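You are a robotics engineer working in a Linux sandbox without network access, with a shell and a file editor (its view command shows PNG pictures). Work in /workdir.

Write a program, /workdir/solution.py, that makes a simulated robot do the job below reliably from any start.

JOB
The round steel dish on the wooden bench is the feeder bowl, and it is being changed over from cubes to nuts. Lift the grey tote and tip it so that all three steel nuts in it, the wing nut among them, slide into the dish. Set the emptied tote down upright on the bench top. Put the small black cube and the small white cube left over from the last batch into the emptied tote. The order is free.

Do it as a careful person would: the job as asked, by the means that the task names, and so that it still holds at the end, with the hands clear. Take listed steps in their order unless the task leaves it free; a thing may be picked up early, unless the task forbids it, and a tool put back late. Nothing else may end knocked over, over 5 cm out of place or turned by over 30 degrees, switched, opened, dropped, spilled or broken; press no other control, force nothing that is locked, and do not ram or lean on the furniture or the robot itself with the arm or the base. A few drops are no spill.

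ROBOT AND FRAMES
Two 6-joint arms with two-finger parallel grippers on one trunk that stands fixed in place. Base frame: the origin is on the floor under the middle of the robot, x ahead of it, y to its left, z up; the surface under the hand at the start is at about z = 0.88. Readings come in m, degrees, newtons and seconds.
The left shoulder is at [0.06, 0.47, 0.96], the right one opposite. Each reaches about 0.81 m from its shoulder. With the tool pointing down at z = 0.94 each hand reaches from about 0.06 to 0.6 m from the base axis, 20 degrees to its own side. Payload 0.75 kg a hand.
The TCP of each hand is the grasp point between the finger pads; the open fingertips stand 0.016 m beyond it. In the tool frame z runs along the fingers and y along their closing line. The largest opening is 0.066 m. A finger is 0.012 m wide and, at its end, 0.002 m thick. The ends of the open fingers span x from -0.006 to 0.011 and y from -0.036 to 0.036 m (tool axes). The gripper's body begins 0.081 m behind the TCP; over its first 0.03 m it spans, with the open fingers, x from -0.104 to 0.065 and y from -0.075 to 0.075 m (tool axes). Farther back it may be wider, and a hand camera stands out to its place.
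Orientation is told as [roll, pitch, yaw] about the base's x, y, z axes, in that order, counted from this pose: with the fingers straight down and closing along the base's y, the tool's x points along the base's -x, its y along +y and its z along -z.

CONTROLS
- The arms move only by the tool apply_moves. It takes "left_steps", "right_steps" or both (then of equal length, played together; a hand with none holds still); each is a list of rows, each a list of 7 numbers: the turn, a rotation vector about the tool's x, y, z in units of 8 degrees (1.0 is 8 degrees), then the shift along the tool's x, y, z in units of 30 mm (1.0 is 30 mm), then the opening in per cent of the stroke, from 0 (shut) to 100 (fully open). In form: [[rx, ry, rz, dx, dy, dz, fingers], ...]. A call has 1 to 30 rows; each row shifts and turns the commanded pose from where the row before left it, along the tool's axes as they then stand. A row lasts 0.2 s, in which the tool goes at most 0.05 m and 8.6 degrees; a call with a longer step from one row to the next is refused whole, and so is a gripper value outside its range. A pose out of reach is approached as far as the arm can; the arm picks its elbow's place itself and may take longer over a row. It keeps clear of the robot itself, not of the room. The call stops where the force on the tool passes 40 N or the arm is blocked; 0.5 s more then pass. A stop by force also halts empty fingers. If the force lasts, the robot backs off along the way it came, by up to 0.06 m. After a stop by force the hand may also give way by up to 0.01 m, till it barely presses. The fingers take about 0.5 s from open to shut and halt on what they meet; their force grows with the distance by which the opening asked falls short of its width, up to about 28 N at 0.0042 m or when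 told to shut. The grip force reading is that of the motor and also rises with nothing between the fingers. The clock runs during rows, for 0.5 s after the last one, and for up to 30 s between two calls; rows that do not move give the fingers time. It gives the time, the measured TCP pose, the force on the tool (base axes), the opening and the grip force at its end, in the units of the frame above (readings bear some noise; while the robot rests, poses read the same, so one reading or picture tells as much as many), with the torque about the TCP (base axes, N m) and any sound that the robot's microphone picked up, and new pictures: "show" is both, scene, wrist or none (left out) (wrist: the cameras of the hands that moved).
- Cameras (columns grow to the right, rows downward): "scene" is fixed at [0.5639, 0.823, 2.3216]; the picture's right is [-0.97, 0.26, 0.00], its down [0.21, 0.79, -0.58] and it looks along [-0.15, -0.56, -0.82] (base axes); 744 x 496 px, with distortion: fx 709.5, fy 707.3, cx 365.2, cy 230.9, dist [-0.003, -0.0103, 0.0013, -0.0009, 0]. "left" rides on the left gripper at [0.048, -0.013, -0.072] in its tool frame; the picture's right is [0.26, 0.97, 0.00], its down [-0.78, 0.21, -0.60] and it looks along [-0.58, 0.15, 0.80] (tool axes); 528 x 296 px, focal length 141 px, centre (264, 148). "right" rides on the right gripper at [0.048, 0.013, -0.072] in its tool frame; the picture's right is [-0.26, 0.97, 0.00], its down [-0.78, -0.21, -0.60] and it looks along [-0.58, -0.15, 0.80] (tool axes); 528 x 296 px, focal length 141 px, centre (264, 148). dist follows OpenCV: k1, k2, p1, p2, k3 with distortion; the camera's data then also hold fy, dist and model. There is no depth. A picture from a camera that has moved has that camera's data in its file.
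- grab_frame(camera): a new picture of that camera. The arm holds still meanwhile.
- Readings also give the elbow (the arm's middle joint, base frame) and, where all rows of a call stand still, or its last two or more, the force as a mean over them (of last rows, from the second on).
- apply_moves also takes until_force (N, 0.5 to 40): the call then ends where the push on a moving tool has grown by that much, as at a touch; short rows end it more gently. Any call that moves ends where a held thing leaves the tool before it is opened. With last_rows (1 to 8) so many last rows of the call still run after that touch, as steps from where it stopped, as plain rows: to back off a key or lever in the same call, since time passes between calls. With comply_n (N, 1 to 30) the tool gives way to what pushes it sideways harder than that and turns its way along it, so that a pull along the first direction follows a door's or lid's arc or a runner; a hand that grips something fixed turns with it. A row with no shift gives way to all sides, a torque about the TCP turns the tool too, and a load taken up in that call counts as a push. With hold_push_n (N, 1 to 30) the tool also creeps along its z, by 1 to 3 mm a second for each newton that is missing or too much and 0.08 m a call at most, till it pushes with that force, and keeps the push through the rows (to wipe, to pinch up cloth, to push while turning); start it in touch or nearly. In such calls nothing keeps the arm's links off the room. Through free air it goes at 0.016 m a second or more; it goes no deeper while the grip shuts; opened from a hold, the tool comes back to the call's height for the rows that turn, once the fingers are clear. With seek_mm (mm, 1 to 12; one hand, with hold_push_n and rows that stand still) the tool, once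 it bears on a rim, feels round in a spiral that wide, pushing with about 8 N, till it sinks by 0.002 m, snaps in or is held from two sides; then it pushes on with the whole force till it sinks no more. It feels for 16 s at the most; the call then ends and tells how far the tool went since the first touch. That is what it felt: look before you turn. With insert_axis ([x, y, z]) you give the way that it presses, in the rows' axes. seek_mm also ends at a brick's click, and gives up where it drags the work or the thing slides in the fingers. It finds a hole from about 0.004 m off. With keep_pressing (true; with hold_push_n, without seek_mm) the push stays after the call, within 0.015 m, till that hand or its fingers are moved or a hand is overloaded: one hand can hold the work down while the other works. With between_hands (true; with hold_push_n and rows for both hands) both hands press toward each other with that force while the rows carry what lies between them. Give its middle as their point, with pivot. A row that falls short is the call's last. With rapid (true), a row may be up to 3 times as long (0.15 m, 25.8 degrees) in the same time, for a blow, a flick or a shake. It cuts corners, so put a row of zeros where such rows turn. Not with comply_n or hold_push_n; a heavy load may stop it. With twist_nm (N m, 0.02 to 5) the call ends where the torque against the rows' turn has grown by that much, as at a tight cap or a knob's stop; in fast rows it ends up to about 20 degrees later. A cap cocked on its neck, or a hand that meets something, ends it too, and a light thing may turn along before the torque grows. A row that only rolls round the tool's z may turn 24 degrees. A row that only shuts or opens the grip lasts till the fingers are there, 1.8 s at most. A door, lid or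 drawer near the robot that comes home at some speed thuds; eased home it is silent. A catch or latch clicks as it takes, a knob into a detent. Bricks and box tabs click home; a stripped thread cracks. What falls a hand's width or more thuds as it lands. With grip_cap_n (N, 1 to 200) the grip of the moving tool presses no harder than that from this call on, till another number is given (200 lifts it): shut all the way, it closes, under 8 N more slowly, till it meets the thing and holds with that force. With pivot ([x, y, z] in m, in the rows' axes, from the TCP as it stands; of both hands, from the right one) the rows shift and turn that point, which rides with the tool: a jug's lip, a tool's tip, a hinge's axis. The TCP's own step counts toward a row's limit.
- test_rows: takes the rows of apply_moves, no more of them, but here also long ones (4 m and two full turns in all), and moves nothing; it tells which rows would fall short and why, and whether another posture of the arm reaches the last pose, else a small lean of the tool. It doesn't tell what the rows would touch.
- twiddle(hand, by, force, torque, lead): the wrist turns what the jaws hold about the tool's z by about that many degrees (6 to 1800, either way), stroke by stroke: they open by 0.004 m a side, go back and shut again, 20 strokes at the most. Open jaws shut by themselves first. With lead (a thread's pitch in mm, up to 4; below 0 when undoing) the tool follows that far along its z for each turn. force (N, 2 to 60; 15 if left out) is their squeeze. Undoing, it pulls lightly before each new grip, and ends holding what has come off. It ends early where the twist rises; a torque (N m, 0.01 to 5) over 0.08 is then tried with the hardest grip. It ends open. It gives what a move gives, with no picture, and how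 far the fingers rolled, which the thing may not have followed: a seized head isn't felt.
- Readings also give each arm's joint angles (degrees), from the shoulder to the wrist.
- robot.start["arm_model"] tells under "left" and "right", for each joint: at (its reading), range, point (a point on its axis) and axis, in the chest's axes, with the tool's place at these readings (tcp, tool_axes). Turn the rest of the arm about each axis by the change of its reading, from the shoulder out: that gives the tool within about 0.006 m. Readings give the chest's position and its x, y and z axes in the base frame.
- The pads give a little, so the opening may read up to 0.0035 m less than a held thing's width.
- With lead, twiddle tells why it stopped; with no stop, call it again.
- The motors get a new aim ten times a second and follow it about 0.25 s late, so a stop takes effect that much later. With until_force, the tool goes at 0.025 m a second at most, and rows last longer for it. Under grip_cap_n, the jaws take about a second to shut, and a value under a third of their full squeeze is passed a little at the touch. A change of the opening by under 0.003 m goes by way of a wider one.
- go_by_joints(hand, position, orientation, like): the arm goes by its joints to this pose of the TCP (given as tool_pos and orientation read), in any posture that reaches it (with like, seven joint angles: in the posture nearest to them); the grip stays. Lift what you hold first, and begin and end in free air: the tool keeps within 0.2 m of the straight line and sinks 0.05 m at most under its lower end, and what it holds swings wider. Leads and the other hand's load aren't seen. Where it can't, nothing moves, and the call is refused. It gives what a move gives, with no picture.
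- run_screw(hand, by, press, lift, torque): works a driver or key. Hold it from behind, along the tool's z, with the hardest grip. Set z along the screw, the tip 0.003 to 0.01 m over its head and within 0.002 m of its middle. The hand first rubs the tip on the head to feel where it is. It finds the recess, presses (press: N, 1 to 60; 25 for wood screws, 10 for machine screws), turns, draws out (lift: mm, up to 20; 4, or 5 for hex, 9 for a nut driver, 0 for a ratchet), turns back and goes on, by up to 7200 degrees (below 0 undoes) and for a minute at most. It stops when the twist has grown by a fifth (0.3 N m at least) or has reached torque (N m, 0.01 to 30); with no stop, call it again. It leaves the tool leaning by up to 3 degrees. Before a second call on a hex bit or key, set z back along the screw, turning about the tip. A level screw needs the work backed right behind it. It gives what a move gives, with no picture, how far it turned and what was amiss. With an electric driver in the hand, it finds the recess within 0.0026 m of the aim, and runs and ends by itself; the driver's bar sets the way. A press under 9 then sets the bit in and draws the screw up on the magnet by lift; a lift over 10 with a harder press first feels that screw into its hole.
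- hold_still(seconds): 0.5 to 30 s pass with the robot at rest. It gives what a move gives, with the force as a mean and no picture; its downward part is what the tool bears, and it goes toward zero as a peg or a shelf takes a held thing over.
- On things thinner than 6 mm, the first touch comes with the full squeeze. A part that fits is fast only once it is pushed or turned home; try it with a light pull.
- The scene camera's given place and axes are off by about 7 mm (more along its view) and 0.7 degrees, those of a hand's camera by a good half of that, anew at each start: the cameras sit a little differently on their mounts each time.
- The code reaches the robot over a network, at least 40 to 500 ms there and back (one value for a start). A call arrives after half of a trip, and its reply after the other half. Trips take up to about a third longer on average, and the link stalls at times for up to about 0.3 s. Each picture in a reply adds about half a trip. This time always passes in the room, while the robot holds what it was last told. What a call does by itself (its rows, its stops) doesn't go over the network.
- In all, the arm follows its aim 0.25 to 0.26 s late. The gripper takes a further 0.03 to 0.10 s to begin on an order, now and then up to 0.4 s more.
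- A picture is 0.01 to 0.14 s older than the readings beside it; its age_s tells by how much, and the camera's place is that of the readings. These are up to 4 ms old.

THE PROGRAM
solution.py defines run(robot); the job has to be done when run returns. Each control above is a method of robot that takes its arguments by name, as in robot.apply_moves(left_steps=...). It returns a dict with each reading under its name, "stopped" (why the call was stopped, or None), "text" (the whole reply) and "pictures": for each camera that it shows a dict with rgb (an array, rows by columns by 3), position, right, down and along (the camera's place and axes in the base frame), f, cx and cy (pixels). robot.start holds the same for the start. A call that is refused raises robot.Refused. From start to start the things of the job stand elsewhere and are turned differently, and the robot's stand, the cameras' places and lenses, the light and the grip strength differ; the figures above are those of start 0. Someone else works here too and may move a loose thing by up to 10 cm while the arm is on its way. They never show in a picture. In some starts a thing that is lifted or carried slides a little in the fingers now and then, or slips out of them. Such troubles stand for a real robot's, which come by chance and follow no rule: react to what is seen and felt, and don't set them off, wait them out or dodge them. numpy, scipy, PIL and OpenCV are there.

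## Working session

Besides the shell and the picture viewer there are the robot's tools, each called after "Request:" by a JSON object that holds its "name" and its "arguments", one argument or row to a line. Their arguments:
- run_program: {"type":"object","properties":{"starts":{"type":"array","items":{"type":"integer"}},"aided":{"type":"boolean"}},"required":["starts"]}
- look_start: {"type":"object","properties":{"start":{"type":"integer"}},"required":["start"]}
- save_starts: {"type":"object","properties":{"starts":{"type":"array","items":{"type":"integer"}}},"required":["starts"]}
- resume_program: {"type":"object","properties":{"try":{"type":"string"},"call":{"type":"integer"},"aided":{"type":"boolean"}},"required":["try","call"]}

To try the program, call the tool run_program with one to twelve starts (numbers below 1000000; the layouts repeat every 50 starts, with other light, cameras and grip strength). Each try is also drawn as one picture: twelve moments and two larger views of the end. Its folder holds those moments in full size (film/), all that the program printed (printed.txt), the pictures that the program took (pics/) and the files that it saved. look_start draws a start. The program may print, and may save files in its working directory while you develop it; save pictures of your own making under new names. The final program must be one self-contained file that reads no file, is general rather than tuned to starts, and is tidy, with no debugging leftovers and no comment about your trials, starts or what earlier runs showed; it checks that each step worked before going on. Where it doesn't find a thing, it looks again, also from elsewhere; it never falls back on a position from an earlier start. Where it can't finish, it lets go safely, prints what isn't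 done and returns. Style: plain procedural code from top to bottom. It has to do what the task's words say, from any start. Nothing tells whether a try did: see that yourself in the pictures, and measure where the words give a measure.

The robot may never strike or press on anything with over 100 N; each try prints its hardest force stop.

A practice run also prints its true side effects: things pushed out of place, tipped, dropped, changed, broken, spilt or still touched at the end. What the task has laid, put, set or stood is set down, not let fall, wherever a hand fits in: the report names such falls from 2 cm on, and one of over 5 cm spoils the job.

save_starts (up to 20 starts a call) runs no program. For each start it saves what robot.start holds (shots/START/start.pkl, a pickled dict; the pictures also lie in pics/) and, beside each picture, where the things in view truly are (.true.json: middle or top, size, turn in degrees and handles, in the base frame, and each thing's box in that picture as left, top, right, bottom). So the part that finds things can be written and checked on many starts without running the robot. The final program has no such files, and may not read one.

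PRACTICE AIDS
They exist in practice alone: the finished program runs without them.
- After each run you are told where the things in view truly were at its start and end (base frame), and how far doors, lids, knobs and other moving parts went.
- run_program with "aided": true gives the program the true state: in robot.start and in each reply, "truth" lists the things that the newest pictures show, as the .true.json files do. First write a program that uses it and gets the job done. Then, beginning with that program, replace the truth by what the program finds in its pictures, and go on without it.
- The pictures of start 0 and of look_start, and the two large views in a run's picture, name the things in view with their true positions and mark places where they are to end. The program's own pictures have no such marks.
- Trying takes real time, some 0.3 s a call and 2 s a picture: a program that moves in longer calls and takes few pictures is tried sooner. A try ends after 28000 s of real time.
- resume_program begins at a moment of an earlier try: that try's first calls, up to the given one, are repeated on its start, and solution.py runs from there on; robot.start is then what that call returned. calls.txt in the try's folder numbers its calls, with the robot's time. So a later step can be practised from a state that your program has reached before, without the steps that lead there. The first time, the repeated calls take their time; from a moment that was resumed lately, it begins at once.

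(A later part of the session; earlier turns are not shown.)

View /tmp/m0.png

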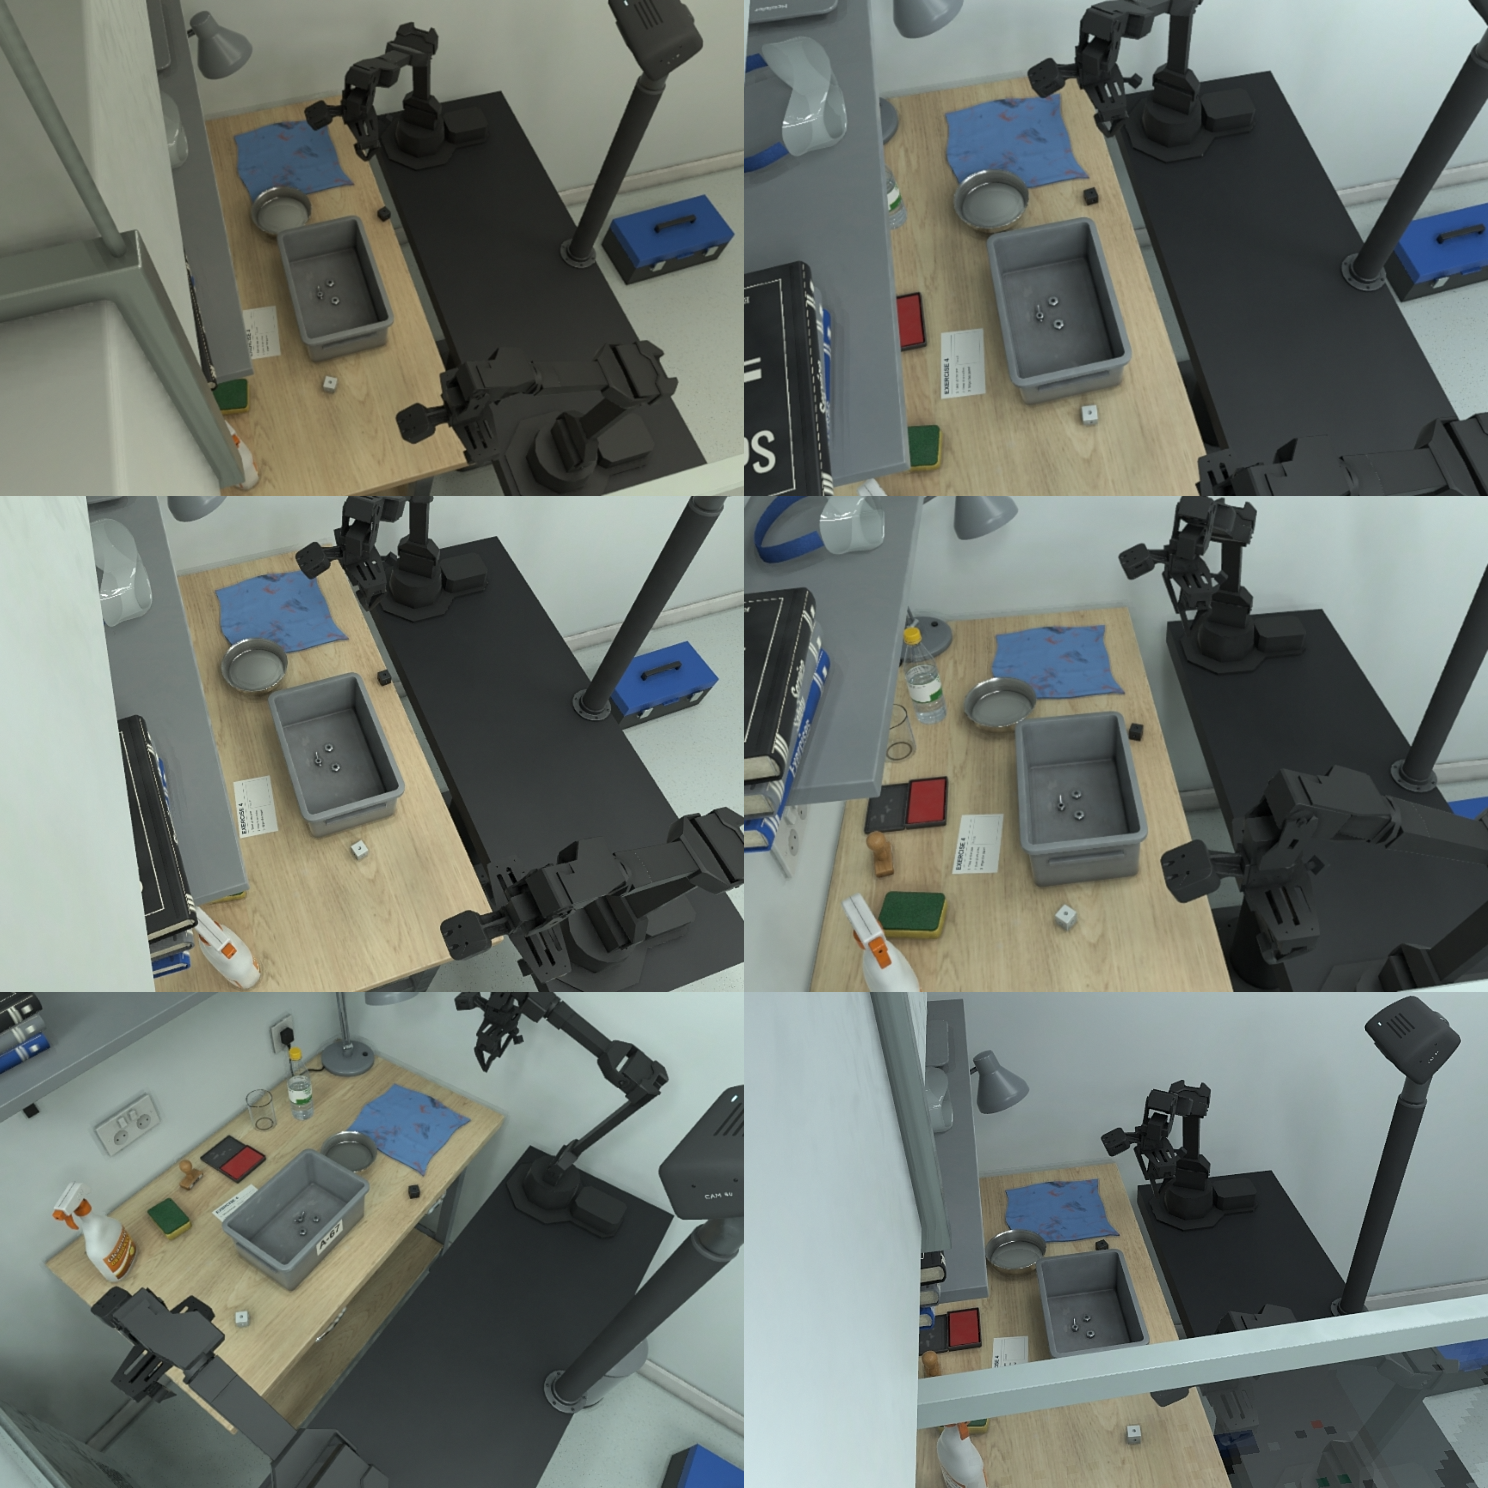

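```bash
cd /workdir; cat > summ.py <<'E'
import json,pickle,sys,numpy as np
for s in range(50):
    d=pickle.load(open(f'shots/{s}/start.pkl','rb'))
    T=json.load(open(f'shots/{s}/pics/000_scene.true.json'))['things']
    g=lambda n:[t for t in T if t['name']==n]
    to=g('grey tote')[0]; c=np.array(to['centre'])
    r=lambda t:np.round(np.array(t['centre'])-c,3)[:2].tolist()
    print(s,to['centre'],to['yaw'],'dish',[r(t) for t in g('steel parts dish')],'cubes',[r(t) for t in g('cube') if t['centre'][1]<0.55],'R',np.round(d['right_tool_pos'],2),'cam',np.round(d['pictures']['scene']['position'],2), np.round(np.array(g('side bench top')[0]['top'])-c,2)[:2] if s<2 else '')
E
python3 summ.py
python3 -c "
from PIL import Image
for k in range(6,50,15):
    W=Image.new('RGB',(496*3,331*5))
    for i in range(15):
        if k+i<50: W.paste(Image.open(f'shots/{k+i}/pics/000_scene.png').resize((496,331),Image.LANCZOS),(496*(i%3),331*(i//3)))
    W.save(f'/tmp/m{k}.png')
"
```

```text
0 [0.42, 0.0, 0.94] -90.0 dish [[0.069, -0.269]] cubes [[-0.179, -0.209], [0.06, 0.2]] R [ 0.3  -0.19  1.19] cam [0.56 0.82 2.32] [ 0.12 -0.12]
1 [0.42, 0.0, 0.94] -90.0 dish [[0.076, -0.293]] cubes [[-0.124, -0.273], [-0.017, 0.182]] R [ 0.29 -0.21  1.19] cam [0.48 0.59 2.04] [ 0.12 -0.12]
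2 [0.42, 0.0, 0.94] -90.0 dish [[0.101, -0.295]] cubes [[-0.174, -0.187], [0.009, 0.191]] R [ 0.3  -0.18  1.19] cam [0.57 0.6  2.04] 
3 [0.47, 0.05, 0.94] -90.0 dish [[0.132, -0.297]] cubes [[-0.136, -0.196], [0.041, 0.206]] R [ 0.26 -0.12  1.19] cam [0.51 0.82 1.84] 
4 [0.47, 0.05, 0.94] -90.0 dish [[0.056, -0.253]] cubes [[-0.146, -0.264], [-0.05, 0.252]] R [ 0.3  -0.47  1.16] cam [-0.08  0.53  1.91] 
5 [0.42, 0.0, 0.94] -90.0 dish [[0.137, -0.284]] cubes [[-0.078, -0.282], [-0.038, 0.274]] R [ 0.26 -0.13  1.19] cam [0.58 1.05 2.06] 
6 [0.42, 0.0, 0.94] -90.0 dish [[0.129, -0.3]] cubes [[-0.158, -0.243], [0.085, 0.198]] R [ 0.29 -0.2   1.19] cam [0.13 0.75 2.34] 
7 [0.42, 0.0, 0.94] -90.0 dish [[0.095, -0.284]] cubes [[-0.141, -0.297], [0.111, 0.179]] R [ 0.28 -0.22  1.19] cam [0.43 0.7  1.96] 
8 [0.42, 0.0, 0.94] -90.0 dish [[0.128, -0.297]] cubes [[-0.162, -0.203], [0.034, 0.18]] R [ 0.26 -0.14  1.19] cam [-0.08  0.73  1.77] 
9 [0.47, -0.05, 0.94] -90.0 dish [[0.049, -0.258]] cubes [[-0.102, -0.271], [-0.026, 0.214]] R [ 0.29 -0.2   1.19] cam [0.16 0.64 1.93] 
10 [0.42, -0.05, 0.94] -90.0 dish [[0.117, -0.291]] cubes [[-0.071, -0.293], [-0.008, 0.266]] R [ 0.3  -0.2   1.19] cam [0.39 0.55 2.06] 
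11 [0.42, 0.0, 0.94] -90.0 dish [[0.113, -0.253]] cubes [[-0.066, -0.22], [-0.023, 0.192]] R [ 0.3  -0.19  1.19] cam [0.13 0.55 1.99] 
12 [0.42, -0.05, 0.94] -90.0 dish [[0.044, -0.299]] cubes [[-0.108, -0.271], [0.055, 0.238]] R [ 0.27 -0.23  1.19] cam [0.41 0.74 1.91] 
13 [0.47, 0.0, 0.94] -90.0 dish [[0.065, -0.278]] cubes [[-0.177, -0.213], [-0.014, 0.184]] R [ 0.26 -0.13  1.19] cam [0.47 0.74 1.94] 
14 [0.42, -0.05, 0.94] -90.0 dish [[0.118, -0.289]] cubes [[-0.128, -0.249], [0.051, 0.206]] R [ 0.28 -0.21  1.19] cam [0.6  0.6  2.03] 
15 [0.47, 0.05, 0.94] -90.0 dish [[0.144, -0.314]] cubes [[-0.153, -0.331], [0.018, 0.204]] R [ 0.26 -0.12  1.19] cam [0.34 1.03 2.13] 
16 [0.42, 0.0, 0.94] -90.0 dish [[0.07, -0.27]] cubes [[-0.142, -0.179], [0.026, 0.211]] R [ 0.31 -0.18  1.19] cam [0.17 0.53 2.05] 
17 [0.42, -0.05, 0.94] -90.0 dish [[0.081, -0.281]] cubes [[-0.112, -0.249], [0.002, 0.233]] R [ 0.31 -0.28  1.19] cam [0.35 0.74 1.91] 
18 [0.42, 0.0, 0.94] -90.0 dish [[0.069, -0.291]] cubes [[-0.097, -0.218], [0.045, 0.198]] R [ 0.29 -0.2   1.19] cam [0.39 0.66 1.97] 
19 [0.42, 0.0, 0.94] -90.0 dish [[0.052, -0.284]] cubes [[-0.119, -0.248], [0.076, 0.183]] R [ 0.26 -0.13  1.19] cam [0.55 0.83 2.29] 
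20 [0.47, 0.0, 0.94] -90.0 dish [[0.093, -0.288]] cubes [[-0.175, -0.182], [-0.087, 0.203]] R [ 0.29 -0.2   1.19] cam [-0.08  0.62  1.86] 
21 [0.42, 0.0, 0.94] -90.0 dish [[0.046, -0.324]] cubes [[-0.179, -0.291], [0.003, 0.198]] R [ 0.28 -0.21  1.19] cam [-0.05  0.67  1.87] 
22 [0.47, -0.05, 0.94] -90.0 dish [[0.124, -0.27]] cubes [[-0.048, -0.274], [0.021, 0.187]] R [ 0.28 -0.22  1.19] cam [0.09 0.71 1.8 ] 
23 [0.42, 0.0, 0.94] -90.0 dish [[0.086, -0.274]] cubes [[-0.168, -0.191], [0.062, 0.225]] R [ 0.29 -0.2   1.19] cam [-0.11  0.6   1.89] 
24 [0.42, 0.0, 0.94] -90.0 dish [[0.084, -0.265]] cubes [[-0.153, -0.301], [-0.075, 0.182]] R [ 0.29 -0.21  1.19] cam [0.41 0.59 2.06] 
25 [0.42, 0.0, 0.94] -90.0 dish [[0.111, -0.264]] cubes [[-0.111, -0.227], [0.067, 0.205]] R [ 0.25 -0.14  1.19] cam [0.22 0.77 2.32] 
26 [0.47, 0.0, 0.94] -90.0 dish [[0.129, -0.288]] cubes [[-0.136, -0.217]] R [ 0.25 -0.14  1.19] cam [0.05 0.75 1.79] 
27 [0.42, 0.05, 0.94] -90.0 dish [[0.087, -0.285]] cubes [[-0.055, -0.266], [0.105, 0.218]] R [ 0.25 -0.14  1.19] cam [0.53 0.84 2.27] 
28 [0.42, 0.0, 0.94] -90.0 dish [[0.136, -0.254]] cubes [[-0.158, -0.231], [-0.11, 0.195]] R [ 0.28 -0.21  1.19] cam [0.11 0.8  1.79] 
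29 [0.42, 0.05, 0.94] -90.0 dish [[0.104, -0.282]] cubes [[-0.099, -0.298], [-0.015, 0.289]] R [ 0.26 -0.12  1.19] cam [0.5  0.99 2.16] 
30 [0.47, -0.05, 0.94] -90.0 dish [[0.112, -0.293]] cubes [[-0.179, -0.18]] R [ 0.29 -0.21  1.19] cam [-0.05  0.72  1.79] 
31 [0.42, -0.05, 0.94] -90.0 dish [[0.064, -0.273]] cubes [[-0.156, -0.239], [0.044, 0.224]] R [ 0.29 -0.2   1.19] cam [0.17 0.65 1.98] 
32 [0.42, 0.0, 0.94] -90.0 dish [[0.048, -0.263]] cubes [[-0.107, -0.293], [0.094, 0.245]] R [ 0.31 -0.18  1.19] cam [ 0.6  -0.27  2.24] 
33 [0.42, 0.0, 0.94] -90.0 dish [[0.072, -0.3]] cubes [[-0.061, -0.226], [0.014, 0.185]] R [ 0.3  -0.2   1.19] cam [0.36 0.61 2.  ] 
34 [0.42, 0.0, 0.94] -90.0 dish [[0.06, -0.288]] cubes [[-0.075, -0.281], [-0.011, 0.205]] R [ 0.3  -0.19  1.19] cam [0.43 0.19 2.22] 
35 [0.47, 0.05, 0.94] -90.0 dish [[0.136, -0.311]] cubes [[-0.17, -0.243], [-0.013, 0.215]] R [ 0.26 -0.12  1.19] cam [0.35 0.72 1.95] 
36 [0.47, 0.05, 0.94] -90.0 dish [[0.134, -0.257]] cubes [[-0.119, -0.228], [-0.006, 0.202]] R [ 0.3  -0.47  1.16] cam [-0.06  0.59  1.86] 
37 [0.42, 0.0, 0.94] -90.0 dish [[0.036, -0.293]] cubes [[-0.151, -0.207], [0.018, 0.222]] R [ 0.25 -0.14  1.19] cam [0.09 0.59 2.  ] 
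38 [0.42, 0.05, 0.94] -90.0 dish [[0.057, -0.273]] cubes [[-0.125, -0.271], [-0.099, 0.199]] R [ 0.26 -0.13  1.19] cam [-0.08  0.77  1.69] 
39 [0.42, -0.05, 0.94] -90.0 dish [[0.121, -0.279]] cubes [[-0.026, -0.275], [0.069, 0.213]] R [ 0.31 -0.28  1.19] cam [0.33 0.9  2.22] 
40 [0.42, 0.0, 0.94] -90.0 dish [[0.099, -0.276]] cubes [[-0.103, -0.222], [-0.045, 0.2]] R [ 0.29 -0.2   1.19] cam [0.41 0.77 1.87] 
41 [0.42, -0.05, 0.94] -90.0 dish [[0.02, -0.274]] cubes [[-0.132, -0.272], [0.121, 0.24]] R [ 0.29 -0.21  1.19] cam [0.26 0.75 1.88] 
42 [0.42, 0.05, 0.94] -90.0 dish [[0.055, -0.276]] cubes [[-0.18, -0.207], [0.102, 0.182]] R [ 0.27 -0.11  1.19] cam [0.4  0.7  1.98] 
43 [0.42, 0.05, 0.94] -90.0 dish [[0.135, -0.3]] cubes [[-0.16, -0.31], [0.06, 0.231]] R [ 0.3  -0.18  1.19] cam [-0.19  0.6   2.31] 
44 [0.47, 0.05, 0.94] -90.0 dish [[0.12, -0.286]] cubes [[-0.104, -0.227], [0.04, 0.203]] R [ 0.26 -0.13  1.19] cam [0.23 0.92 2.19] 
45 [0.42, 0.0, 0.94] -90.0 dish [[0.128, -0.256]] cubes [[-0.138, -0.185], [0.009, 0.19]] R [ 0.26 -0.14  1.19] cam [0.03 0.58 1.97] 
46 [0.42, 0.05, 0.94] -90.0 dish [[0.072, -0.293]] cubes [[-0.156, -0.246], [-0.002, 0.205]] R [ 0.3  -0.47  1.16] cam [0.47 0.64 2.02] 
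47 [0.42, 0.05, 0.94] -90.0 dish [[0.147, -0.243]] cubes [[-0.149, -0.216], [0.012, 0.218]] R [ 0.27 -0.12  1.19] cam [0.58 0.98 2.17] 
48 [0.42, 0.0, 0.94] -90.0 dish [[0.116, -0.279]] cubes [[-0.141, -0.279], [0.078, 0.277]] R [ 0.3  -0.19  1.19] cam [-0.02  0.75  1.78] 
49 [0.42, 0.05, 0.94] -90.0 dish [[0.088, -0.271]] cubes [[-0.11, -0.294], [0.087, 0.249]] R [ 0.3  -0.47  1.16] cam [0.03 0.84 2.22] 
```

View /tmp/m6.png

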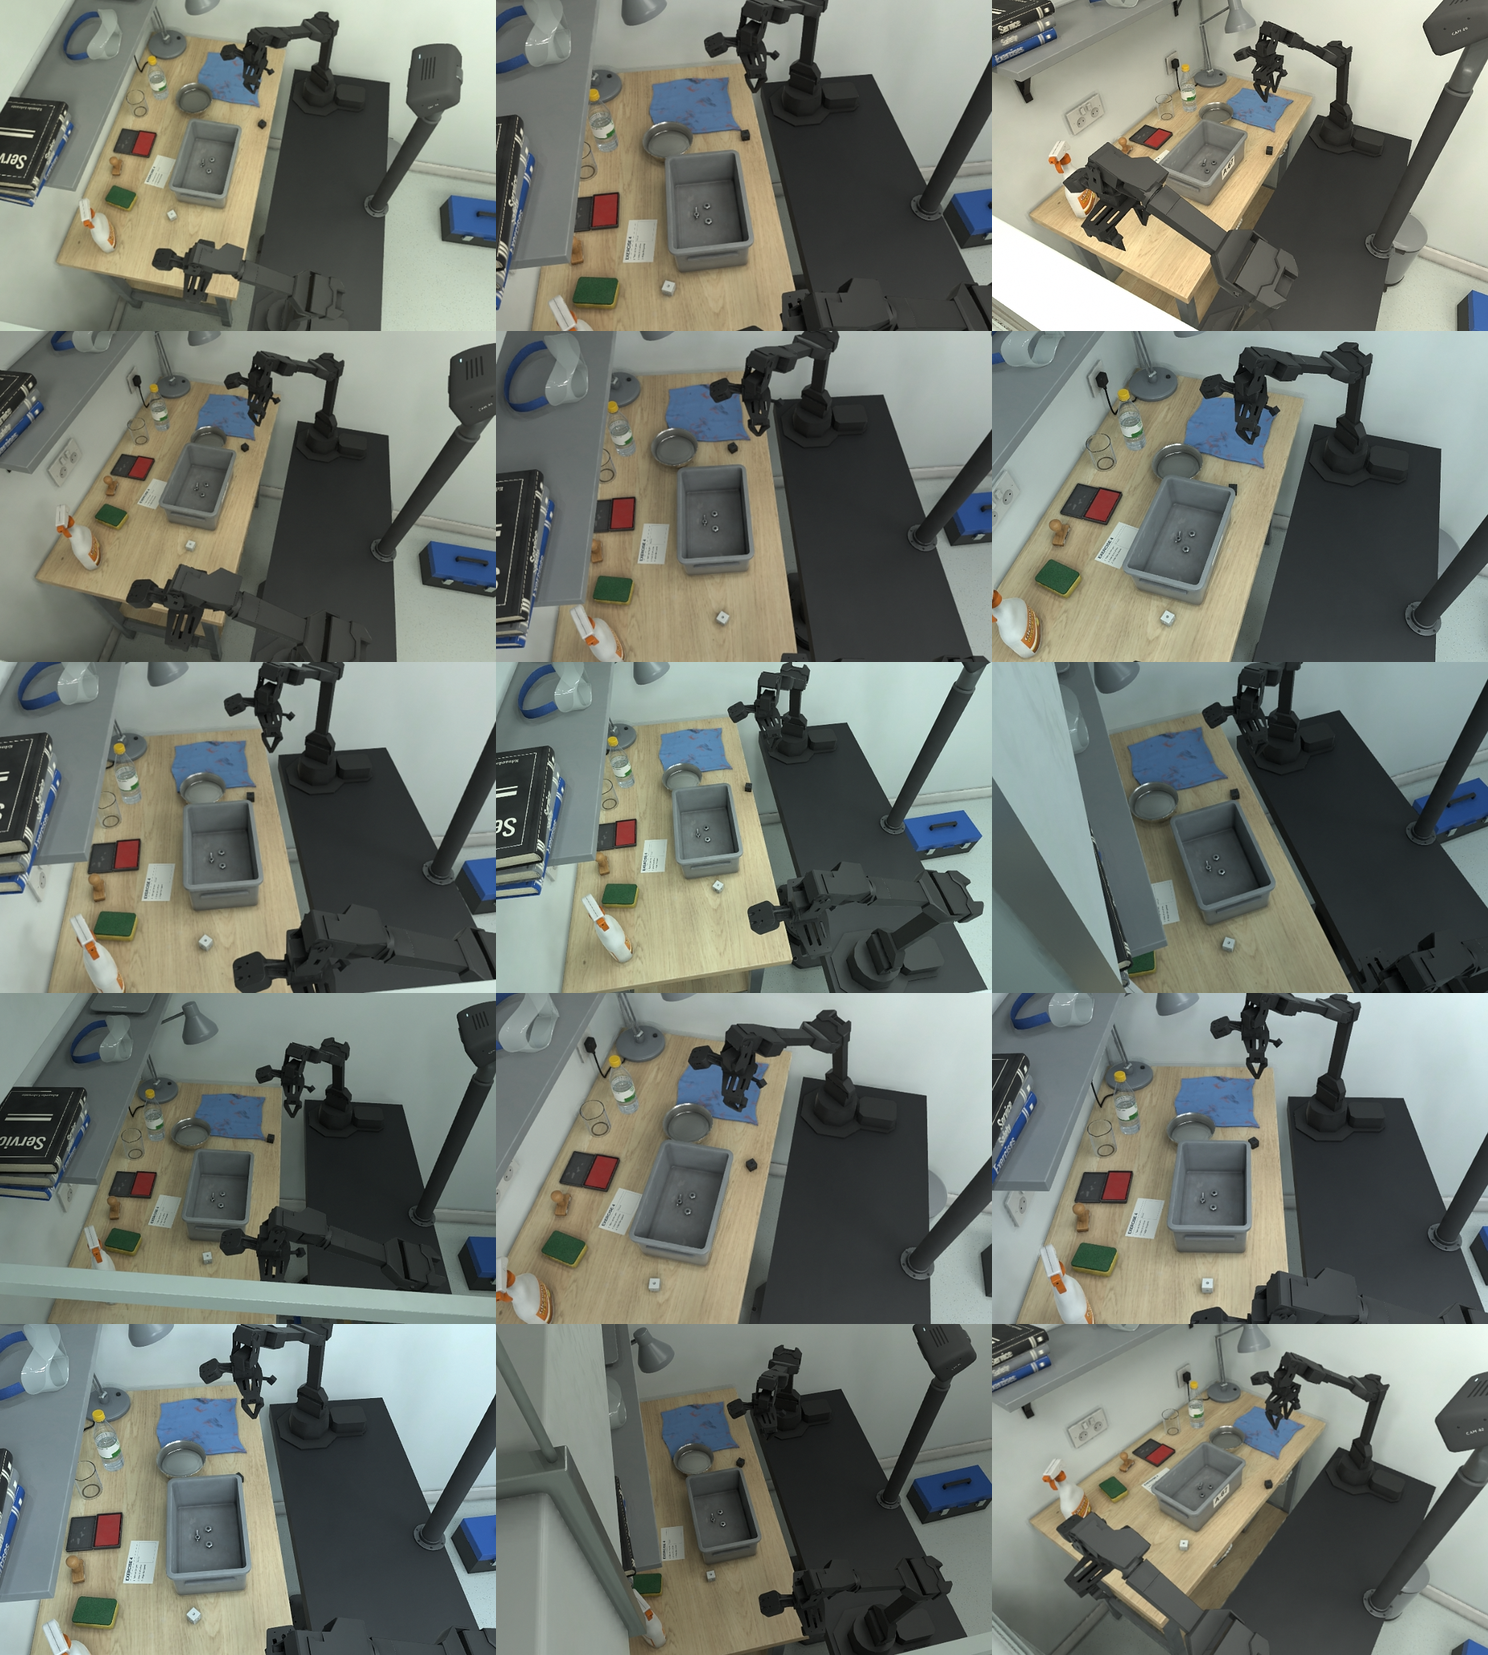

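```bash
cd /workdir; python3 -c "
from PIL import Image
W=Image.new('RGB',(1600,1000))
W.paste(Image.open('shots/3/pics/000_scene.png').crop((210,170,410,420)).resize((800,1000),Image.BICUBIC),(0,0))
W.paste(Image.open('shots/4/pics/000_scene.png').crop((210,110,410,360)).resize((800,1000),Image.BICUBIC),(800,0))
W.save('/tmp/a.png')
W=Image.new('RGB',(1056,1184))
W.paste(Image.open('shots/3/pics/000_right.png').resize((1056,592),Image.BICUBIC),(0,0))
W.paste(Image.open('shots/5/pics/000_right.png').resize((1056,592),Image.BICUBIC),(0,592))
W.save('/tmp/b.png')
"
```

```text
(no output)
```

View /tmp/a.png

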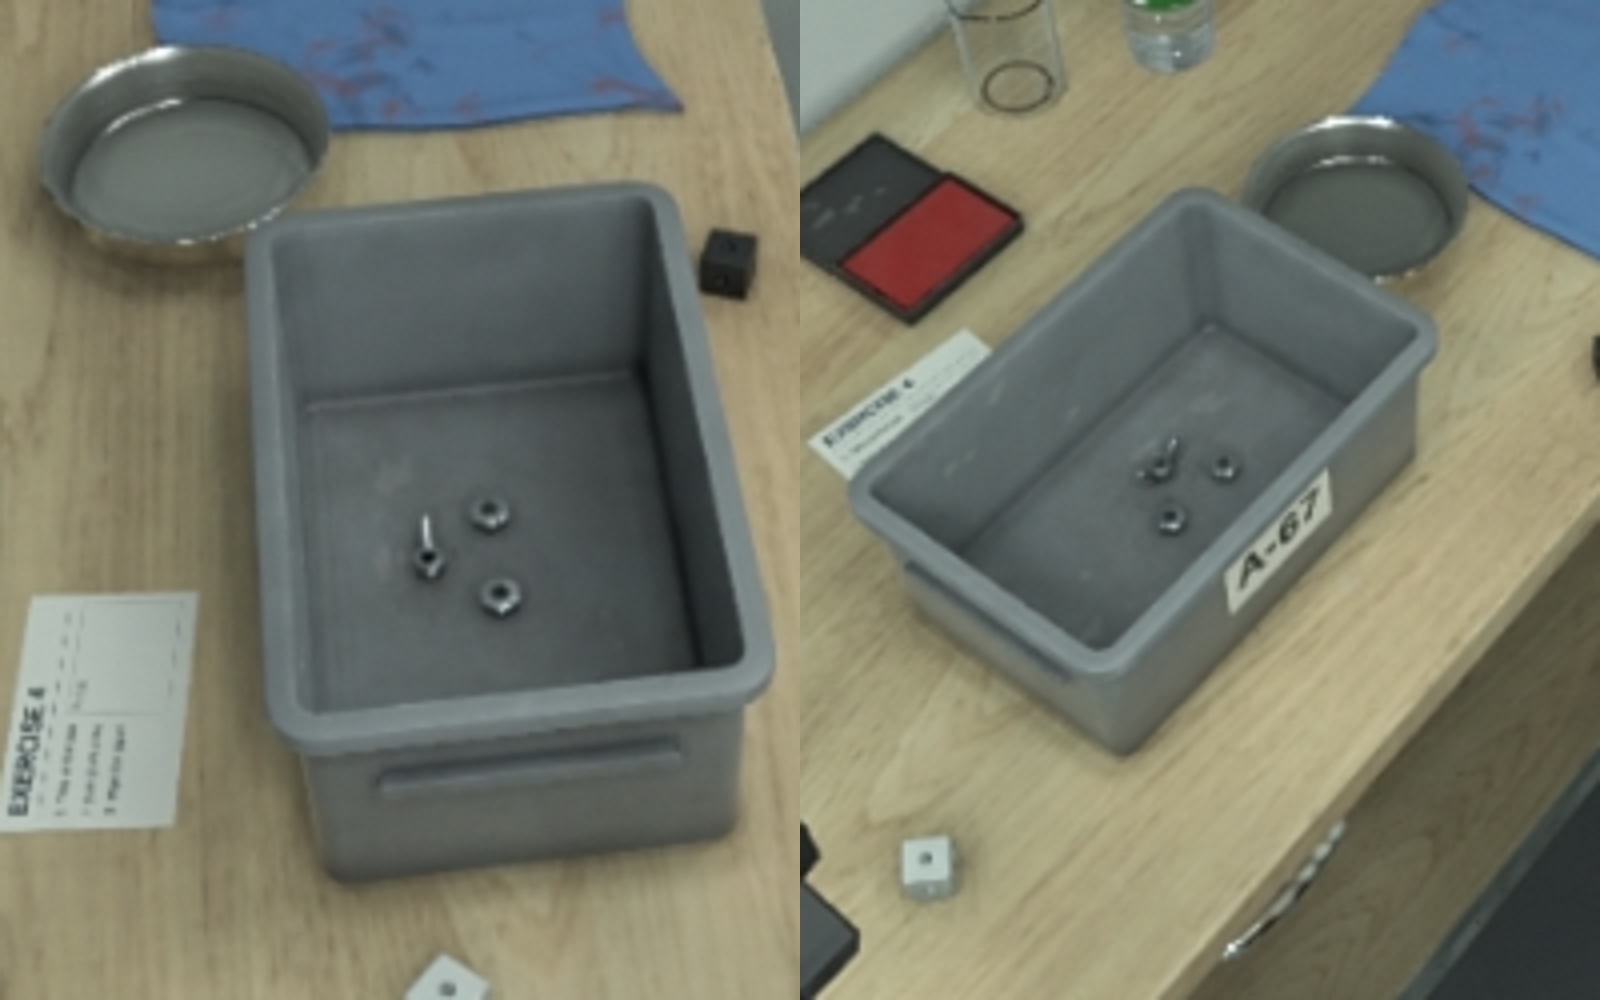

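View /tmp/b.png

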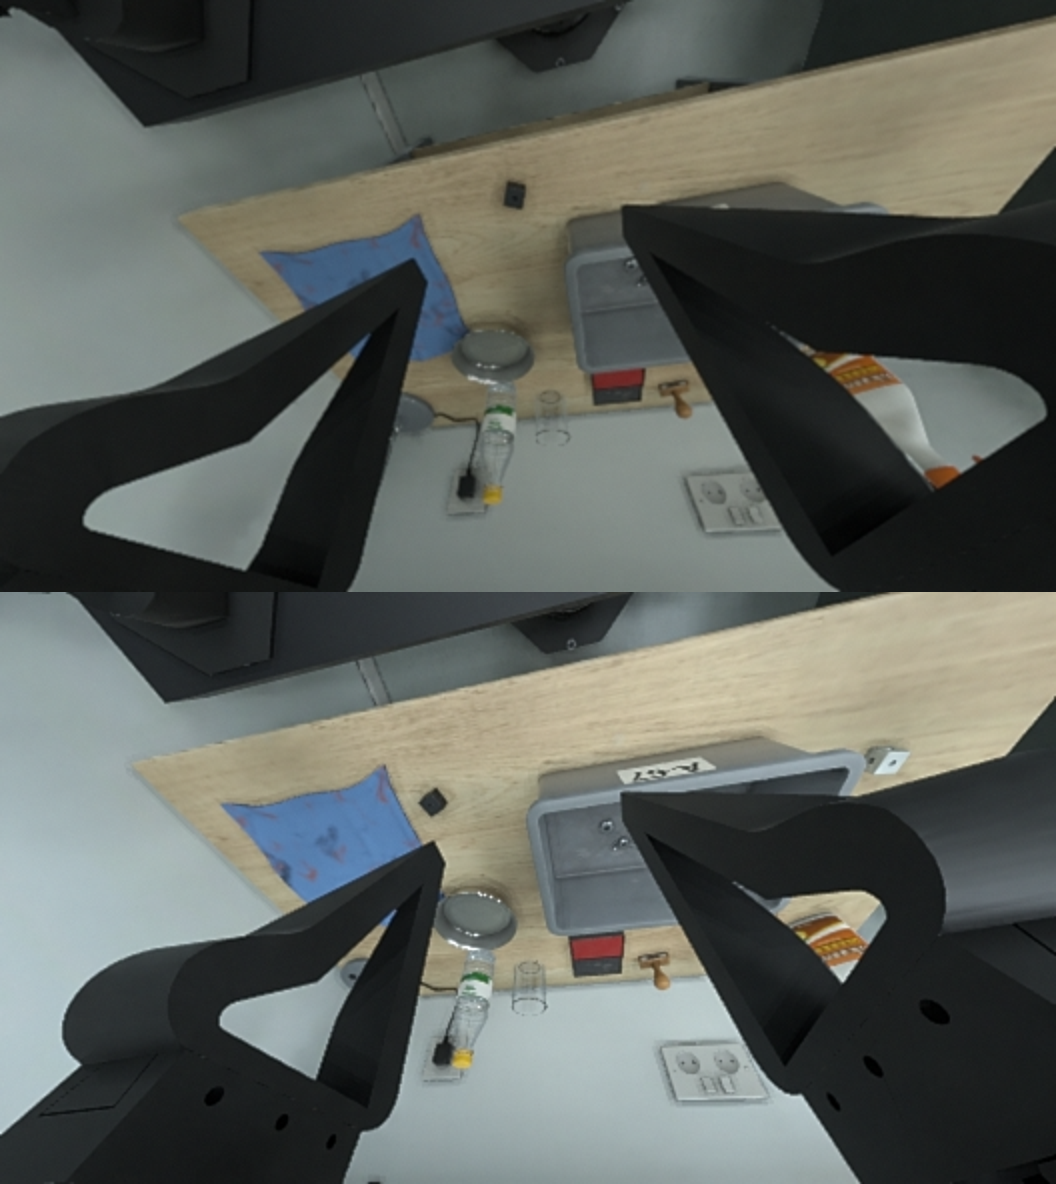

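```bash
cd /workdir; cat > /tmp/c.py <<'E'
import pickle,numpy as np
from scipy.spatial.transform import Rotation as Ro
np.set_printoptions(precision=3,suppress=True,linewidth=200)
for s in range(0,50,2):
    d=pickle.load(open(f'shots/{s}/start.pkl','rb'))
    o=[]
    for h in('right','left'):
        R=Ro.from_euler('xyz',d[h+'_orientation'],degrees=True).as_matrix()@np.diag([-1,1,-1.])
        p=d['pictures'][h]
        o+=[R.T@(p['position']-d[h+'_tool_pos']),R.T@p['along'],p['f'],p.get('dist')]
    print(s,*o,d['right_grip_width'])
E
python3 /tmp/c.py; python3 -c "import mujoco" ; python3 -c "import torch"; python3 -c "import matplotlib"; which gcc g++; python3 -V
```

```text
0 [ 0.049  0.013 -0.072] [-0.578 -0.153  0.801] 141.0 None [ 0.049 -0.013 -0.073] [-0.578  0.152  0.802] 141.0 None 0.066
2 [ 0.049  0.013 -0.072] [-0.578 -0.153  0.802] 141.0 None [ 0.05  -0.014 -0.071] [-0.577  0.153  0.802] 141.0 None 0.0661
4 [ 0.048  0.012 -0.072] [-0.576 -0.152  0.803] 141.0 None [ 0.048 -0.013 -0.072] [-0.576  0.153  0.803] 141.0 None 0.0662
6 [ 0.049  0.013 -0.072] [-0.576 -0.152  0.803] 141.0 None [ 0.049 -0.013 -0.072] [-0.577  0.154  0.802] 141.0 None 0.066
8 [ 0.049  0.012 -0.072] [-0.576 -0.154  0.803] 141.0 None [ 0.048 -0.013 -0.072] [-0.576  0.153  0.803] 141.0 None 0.066
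10 [ 0.048  0.012 -0.072] [-0.578 -0.152  0.802] 141.0 None [ 0.048 -0.012 -0.072] [-0.577  0.154  0.802] 141.0 None 0.066
12 [ 0.048  0.013 -0.072] [-0.576 -0.153  0.803] 141.0 None [ 0.049 -0.013 -0.072] [-0.577  0.154  0.802] 141.0 None 0.0662
14 [ 0.048  0.012 -0.072] [-0.576 -0.152  0.803] 141.0 None [ 0.048 -0.013 -0.072] [-0.576  0.154  0.803] 141.0 None 0.0659
16 [ 0.049  0.013 -0.072] [-0.577 -0.153  0.803] 141.0 None [ 0.048 -0.013 -0.072] [-0.578  0.152  0.802] 141.0 None 0.0661
18 [ 0.048  0.012 -0.072] [-0.577 -0.153  0.803] 141.0 None [ 0.049 -0.012 -0.072] [-0.576  0.152  0.803] 141.0 None 0.0661
20 [ 0.048  0.013 -0.072] [-0.577 -0.154  0.802] 141.0 None [ 0.048 -0.012 -0.072] [-0.576  0.152  0.803] 141.0 None 0.0659
22 [ 0.048  0.012 -0.072] [-0.576 -0.153  0.803] 141.0 None [ 0.048 -0.012 -0.072] [-0.576  0.153  0.803] 141.0 None 0.066
24 [ 0.049  0.012 -0.072] [-0.576 -0.153  0.803] 141.0 None [ 0.048 -0.013 -0.072] [-0.575  0.152  0.804] 141.0 None 0.0658
26 [ 0.048  0.014 -0.072] [-0.577 -0.154  0.802] 141.0 None [ 0.049 -0.013 -0.072] [-0.576  0.153  0.803] 141.0 None 0.0656
28 [ 0.048  0.013 -0.072] [-0.577 -0.152  0.803] 141.0 None [ 0.049 -0.013 -0.072] [-0.577  0.154  0.802] 141.0 None 0.0659
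30 [ 0.049  0.012 -0.072] [-0.577 -0.152  0.802] 141.0 None [ 0.048 -0.014 -0.072] [-0.577  0.154  0.802] 141.0 None 0.0659
32 [ 0.047  0.013 -0.072] [-0.577 -0.153  0.802] 141.0 None [ 0.049 -0.012 -0.072] [-0.577  0.151  0.802] 141.0 None 0.0659
34 [ 0.048  0.013 -0.072] [-0.575 -0.154  0.803] 141.0 None [ 0.048 -0.013 -0.072] [-0.576  0.152  0.803] 141.0 None 0.0661
36 [ 0.048  0.014 -0.071] [-0.577 -0.153  0.802] 141.0 None [ 0.049 -0.013 -0.072] [-0.578  0.152  0.802] 141.0 None 0.0661
38 [ 0.048  0.012 -0.072] [-0.575 -0.154  0.804] 141.0 None [ 0.048 -0.013 -0.072] [-0.576  0.153  0.803] 141.0 None 0.0659
40 [ 0.049  0.013 -0.072] [-0.577 -0.154  0.802] 141.0 None [ 0.049 -0.013 -0.072] [-0.577  0.152  0.803] 141.0 None 0.066
42 [ 0.049  0.013 -0.072] [-0.576 -0.151  0.803] 141.0 None [ 0.048 -0.013 -0.072] [-0.576  0.153  0.803] 141.0 None 0.066
44 [ 0.048  0.013 -0.072] [-0.577 -0.152  0.803] 141.0 None [ 0.049 -0.012 -0.072] [-0.577  0.152  0.802] 141.0 None 0.0661
46 [ 0.049  0.012 -0.072] [-0.577 -0.151  0.803] 141.0 None [ 0.048 -0.013 -0.072] [-0.577  0.155  0.802] 141.0 None 0.0664
48 [ 0.049  0.012 -0.072] [-0.577 -0.151  0.803] 141.0 None [ 0.047 -0.013 -0.072] [-0.578  0.154  0.801] 141.0 None 0.066
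Python 3.13.15Traceback (most recent call last):
  File "<string>", line 1, in <module>
    import torch
ModuleNotFoundError: No module named 'torch'
Traceback (most recent call last):
  File "<string>", line 1, in <module>
    import matplotlib
ModuleNotFoundError: No module named 'matplotlib'
which: no gcc in (/usr/local/sbin:/usr/local/bin:/usr/sbin:/usr/bin:/sbin:/bin)
which: no g++ in (/usr/local/sbin:/usr/local/bin:/usr/sbin:/usr/bin:/sbin:/bin)
```

```bash
mkdir -p /workdir/dev; cd /workdir/dev; cat > lib0.py <<'E'
import pickle
import numpy as np
import cv2
from scipy.spatial.transform import Rotation as Ro
np.set_printoptions(precision=4,suppress=True,linewidth=200)
DOWN=np.diag([-1.,1.,-1.])
def rot(axis,deg):
    a=np.asarray(axis,float); return Ro.from_rotvec(a/np.linalg.norm(a)*np.radians(deg)).as_matrix()
X,Y,Z=np.eye(3)
def pose(r,h):
    return np.array(r[h+'_tool_pos']),Ro.from_euler('xyz',r[h+'_orientation'],degrees=True).as_matrix()@DOWN
S={}
LOG=[]
def init(robot):
    S['robot']=robot; S['r']=robot.start
    for h in('left','right'):
        S[h]=list(pose(robot.start,h))+[100 if robot.start[h+'_grip_width']>0.05 else 0]
    LOG.append(('start',robot.start))
def rows_to(h,p,R,grip=None,v=0.03,w=6,minrows=1):
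    p0,R0,g0=S[h]; p=np.array(p,float)
    g=g0 if grip is None else grip
    rv=Ro.from_matrix(R0.T@R).as_rotvec()
    n=int(max(minrows,np.ceil(np.linalg.norm(p-p0)/v),np.ceil(np.degrees(np.linalg.norm(rv))/w)))
    rows=[];Rc=R0
    for i in range(n):
        rows.append([*(np.degrees(rv)/n/8),*(Rc.T@(p-p0)/n/0.03),g])
        Rc=Rc@Ro.from_rotvec(rv/n).as_matrix()
    S[h]=[p,R,g]
    return [[float(x) for x in r] for r in rows]
def play(h,rows,tag='',show=None,**kw):
    for i in range(0,len(rows),30):
        a={h+'_steps':rows[i:i+30]}; a.update(kw)
        if show and i+30>=len(rows): a['show']=show
        r=S['robot'].apply_moves(**a); S['r']=r
        if r['stopped']: break
    rep(h,r,tag)
    return r
def rep(h,r,tag):
    p,R=pose(r,h)
    print(tag,'t',r['t'],'p',p,'err',(p-S[h][0])*1000,'rerr',np.round(np.degrees(Ro.from_matrix(R@S[h][1].T).as_rotvec()),1),'F',r[h+'_ft_force'],'M',r[h+'_moment'],'w',r[h+'_grip_width'],r[h+'_grasp_force'],'q',r[h+'_joint angles'],r['stopped'])
    LOG.append((tag,r))
    if 'truth' in r and r.get('pictures'):
        T=r['truth']; T=T['things'] if isinstance(T,dict) else T
        print('     ',[(t['name'][:6],t['centre'],t.get('yaw'),t.get('tilt')) for t in T if t['name'] in('grey tote','nut','wing nut')])
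def go(h,p,R,grip=None,tag='',show=None,v=0.03,w=6,minrows=1,**kw):
    return play(h,rows_to(h,p,R,grip,v,w,minrows),tag,show,**kw)
def dump():
    pickle.dump(LOG,open('log.pkl','wb'))
def thing(r,name):
    T=r['truth']; T=T['things'] if isinstance(T,dict) else T
    return [t for t in T if t['name']==name]
E
cat > e1.py <<'E'
def run(robot):
    init(robot); h='right'
    c=np.array(thing(robot.start,'grey tote')[0]['centre'])
    p,R,_=S[h]
    for i in range(2): go(h,p,R,tag='still')
    Rg=rot(X,15)@rot(Z,90)@DOWN
    g=np.array([c[0]-0.092,c[1],1.0])
    z=Rg[:,2]
    go(h,g-z*0.15,Rg,tag='above',show='both')
    print(S['r']['text'])
    go(h,g-z*0.05,Rg,tag='near',show='both')
    go(h,g+z*0.025,Rg,tag='in',show='both',v=0.015)
    go(h,g+z*0.025,Rg,grip=0,tag='shut',show='both',minrows=3)
    r=robot.hold_still(seconds=1); rep(h,r,'hold')
    go(h,g+z*0.025+Z*0.04,Rg,tag='lift1',show='both',v=0.01)
    go(h,g+z*0.025+Z*0.10,Rg,tag='lift2',show='both',v=0.01)
    r=robot.hold_still(seconds=2); rep(h,r,'hold')
    print(r['text'])
    go(h,g+z*0.025+Z*0.10,Rg,tag='lift2',show='both',v=0.01)
    go(h,g+z*0.025,Rg,tag='down',show='both',v=0.01)
    go(h,g+z*0.025,Rg,grip=100,tag='open',minrows=3)
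    go(h,g-z*0.1,Rg,tag='out',show='both')
    dump()
E
cat lib0.py e1.py > ../solution.py
```

```text
(no output)
```

Request:
{"name": "run_program", "arguments": {
  "starts": [1],
  "aided": true
}}

```text
start 1: the program ran to its end; ended at 29 s after 14 calls; force stops 0; side effects: none; picture: runs/004_start1/film.png
truly, at the start (base frame, m): grey tote middle [0.42, 0.0, 0.94], turned -90.0 degrees; steel parts dish middle [0.496, -0.293, 0.901], turned 79.0 degrees; nut middle [0.42, 0.0, 0.888], turned -90.0 degrees; wing nut middle [0.45, -0.025, 0.894], turned -90.0 degrees; nut middle [0.42, -0.05, 0.888], turned -90.0 degrees; side bench top top [0.538, -0.12, 0.88], turned -90.0 degrees; cube middle [0.296, -0.273, 0.892], turned -173.0 degrees; cube middle [0.403, 0.182, 0.892], turned -97.0 degrees; pen middle [0.318, 0.744, 0.961], turned -93.0 degrees; pen middle [0.318, 0.786, 0.961], turned -88.0 degrees; cube middle [0.226, 0.746, 0.897], turned -89.0 degrees; spray bottle trigger middle [0.682, 0.352, 1.105], turned to -0.0 degrees (shut 0.0, open 20.0); worn pen middle [0.318, 0.828, 0.961], turned -96.0 degrees; microfibre cloth middle [0.433, -0.463, 0.883], its own corners [[0.286, -0.33, 0.883], [0.297, -0.59, 0.883], [0.563, -0.586, 0.883], [0.552, -0.327, 0.886]], 100% lying open; cube middle [0.226, 0.788, 0.897], turned -91.0 degrees; lid middle [0.7, -0.32, 1.09], turned -90.0 degrees
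truly, at the end (base frame, m): grey tote middle [0.422, 0.008, 0.94], turned -87.0 degrees; steel parts dish middle [0.496, -0.293, 0.901], turned 79.0 degrees; nut middle [0.423, 0.009, 0.888], turned -86.0 degrees; wing nut middle [0.454, -0.015, 0.894], turned -86.0 degrees; nut middle [0.425, -0.042, 0.888], turned -87.0 degrees; side bench top top [0.538, -0.12, 0.88], turned -90.0 degrees; cube middle [0.403, 0.182, 0.892], turned -97.0 degrees; exercise card middle [0.6, 0.03, 0.88], turned -96.0 degrees; pen middle [0.318, 0.744, 0.961], turned -93.0 degrees; pen middle [0.318, 0.786, 0.961], turned -88.0 degrees; cube middle [0.226, 0.746, 0.897], turned -89.0 degrees; spray bottle trigger middle [0.682, 0.352, 1.105], turned to -0.0 degrees (shut 0.0, open 20.0); worn pen middle [0.318, 0.828, 0.961], turned -96.0 degrees; ink pad middle [0.73, -0.07, 0.888], turned -90.0 degrees; cube middle [0.226, 0.788, 0.897], turned -91.0 degrees; cube pallet middle [0.205, 0.788, 0.886], turned -90.0 degrees
truly, parts that move: spray bottle trigger turns from 0 (shut) to 20 (open) degrees: -0 at the start, -0 to -0 on the way, -0 at the end

      [('grey t', [0.415, 0.005, 1.013], -87.0, 10), ('nut', [0.407, 0.004, 0.962], -87.0, 10), ('wing n', [0.438, -0.019, 0.962], -86.0, 10), ('nut', [0.409, -0.046, 0.962], -87.0, 10)]
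hold t 20.8 p [0.3285 0.0057 1.069 ] err [ 0.5    -0.7705 -6.8519] rerr [-1.   0.6 -0.1] F [-14.2, -21.0, -15.3] M [0.21, 0.25, -0.03] w 0.0084 32.8 q [57.7, 34.7, 0.0, 37.9, 7.9, 95.8, -30.5] None
t: 20.8
left_tool_pos: [0.3004, 0.4704, 1.1851]
left_orientation: [-0.1, 0.3, 0.0]
left_ft_force: [-1.1, -0.2, -0.8]
left_mean force: [-0.85, -0.45, -0.73]
left_moment: [0.05, -0.07, 0.06]
left_grip_width: 0.0662
left_grasp_force: 0.1
left_joint angles: [-0.1, -17.4, 0.0, 83.7, 0.1, 114.1, -0.2]
left_elbow: [0.0262, 0.4681, 1.2651]
right_tool_pos: [0.3285, 0.0057, 1.069]
right_orientation: [0.6, -14.0, 89.7]
right_ft_force: [-14.2, -21.0, -15.3]
right_mean force: [-14.79, -23.85, -17.95]
right_moment: [0.21, 0.25, -0.03]
right_grip_width: 0.0084
right_grasp_force: 32.8
right_joint angles: [57.7, 34.7, 0.0, 37.9, 7.9, 95.8, -30.5]
right_elbow: [0.178, -0.2833, 1.1721]
chest position: [0.0001, 0.0001, 0.96]
chest axes: [[1.0, 0.0, -0.0001], [0.0, 1.0, 0.0], [0.0001, 0.0, 1.0]]
lift2 t 21.8 p [0.3285 0.0058 1.069 ] err [ 0.5    -0.6705 -6.8519] rerr [-1.   0.6 -0.1] F [-12.6, -20.3, -14.8] M [0.2, 0.3, -0.01] w 0.0084 33.0 q [57.7, 34.7, 0.0, 37.9, 7.9, 95.8, -30.5] None
      [('grey t', [0.415, 0.005, 1.013], -87.0, 10), ('nut', [0.407, 0.005, 0.961], -87.0, 10), ('wing n', [0.438, -0.018, 0.962], -86.0, 10), ('nut', [0.409, -0.045, 0.961], -87.0, 10)]
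down t 24.8 p [0.3278 0.0088 0.9801] err [-0.2     2.3295  4.2481] rerr [ 0.1 -0.7  0.5] F [7.4, 15.0, 13.0] M [-0.63, -0.6, -0.06] w 0.0104 32.9 q [58.1, 30.4, 0.0, 62.5, 7.7, 74.0, -33.9] None
      [('grey t', [0.422, 0.008, 0.94], -87.0, 0), ('nut', [0.423, 0.009, 0.888], -86.0, 0), ('wing n', [0.454, -0.015, 0.894], -86.0, 0), ('nut', [0.425, -0.042, 0.888], -87.0, 0)]
open t 26.8 p [0.3278 0.0068 0.9769] err [-0.2     0.3295  1.0481] rerr [-0.1 -0.1  0.1] F [0.2, 0.9, 4.1] M [-0.04, 0.08, 0.05] w 0.0659 0.0 q [57.9, 30.4, 0.0, 63.1, 8.1, 74.0, -33.6] None
out t 28.6 p [ 0.329  -0.0226  1.0773] err [  1.       3.2819 -19.2926] rerr [-2.  1.  0.] F [0.2, 0.7, -6.7] M [0.08, -0.24, 0.01] w 0.0659 0.1 q [55.9, 28.7, 0.0, 46.4, 8.1, 94.6, -32.7] None
      [('grey t', [0.422, 0.008, 0.94], -87.0, 0), ('nut', [0.423, 0.009, 0.888], -86.0, 0), ('wing n', [0.454, -0.015, 0.894], -86.0, 0), ('nut', [0.425, -0.042, 0.888], -87.0, 0)]
```

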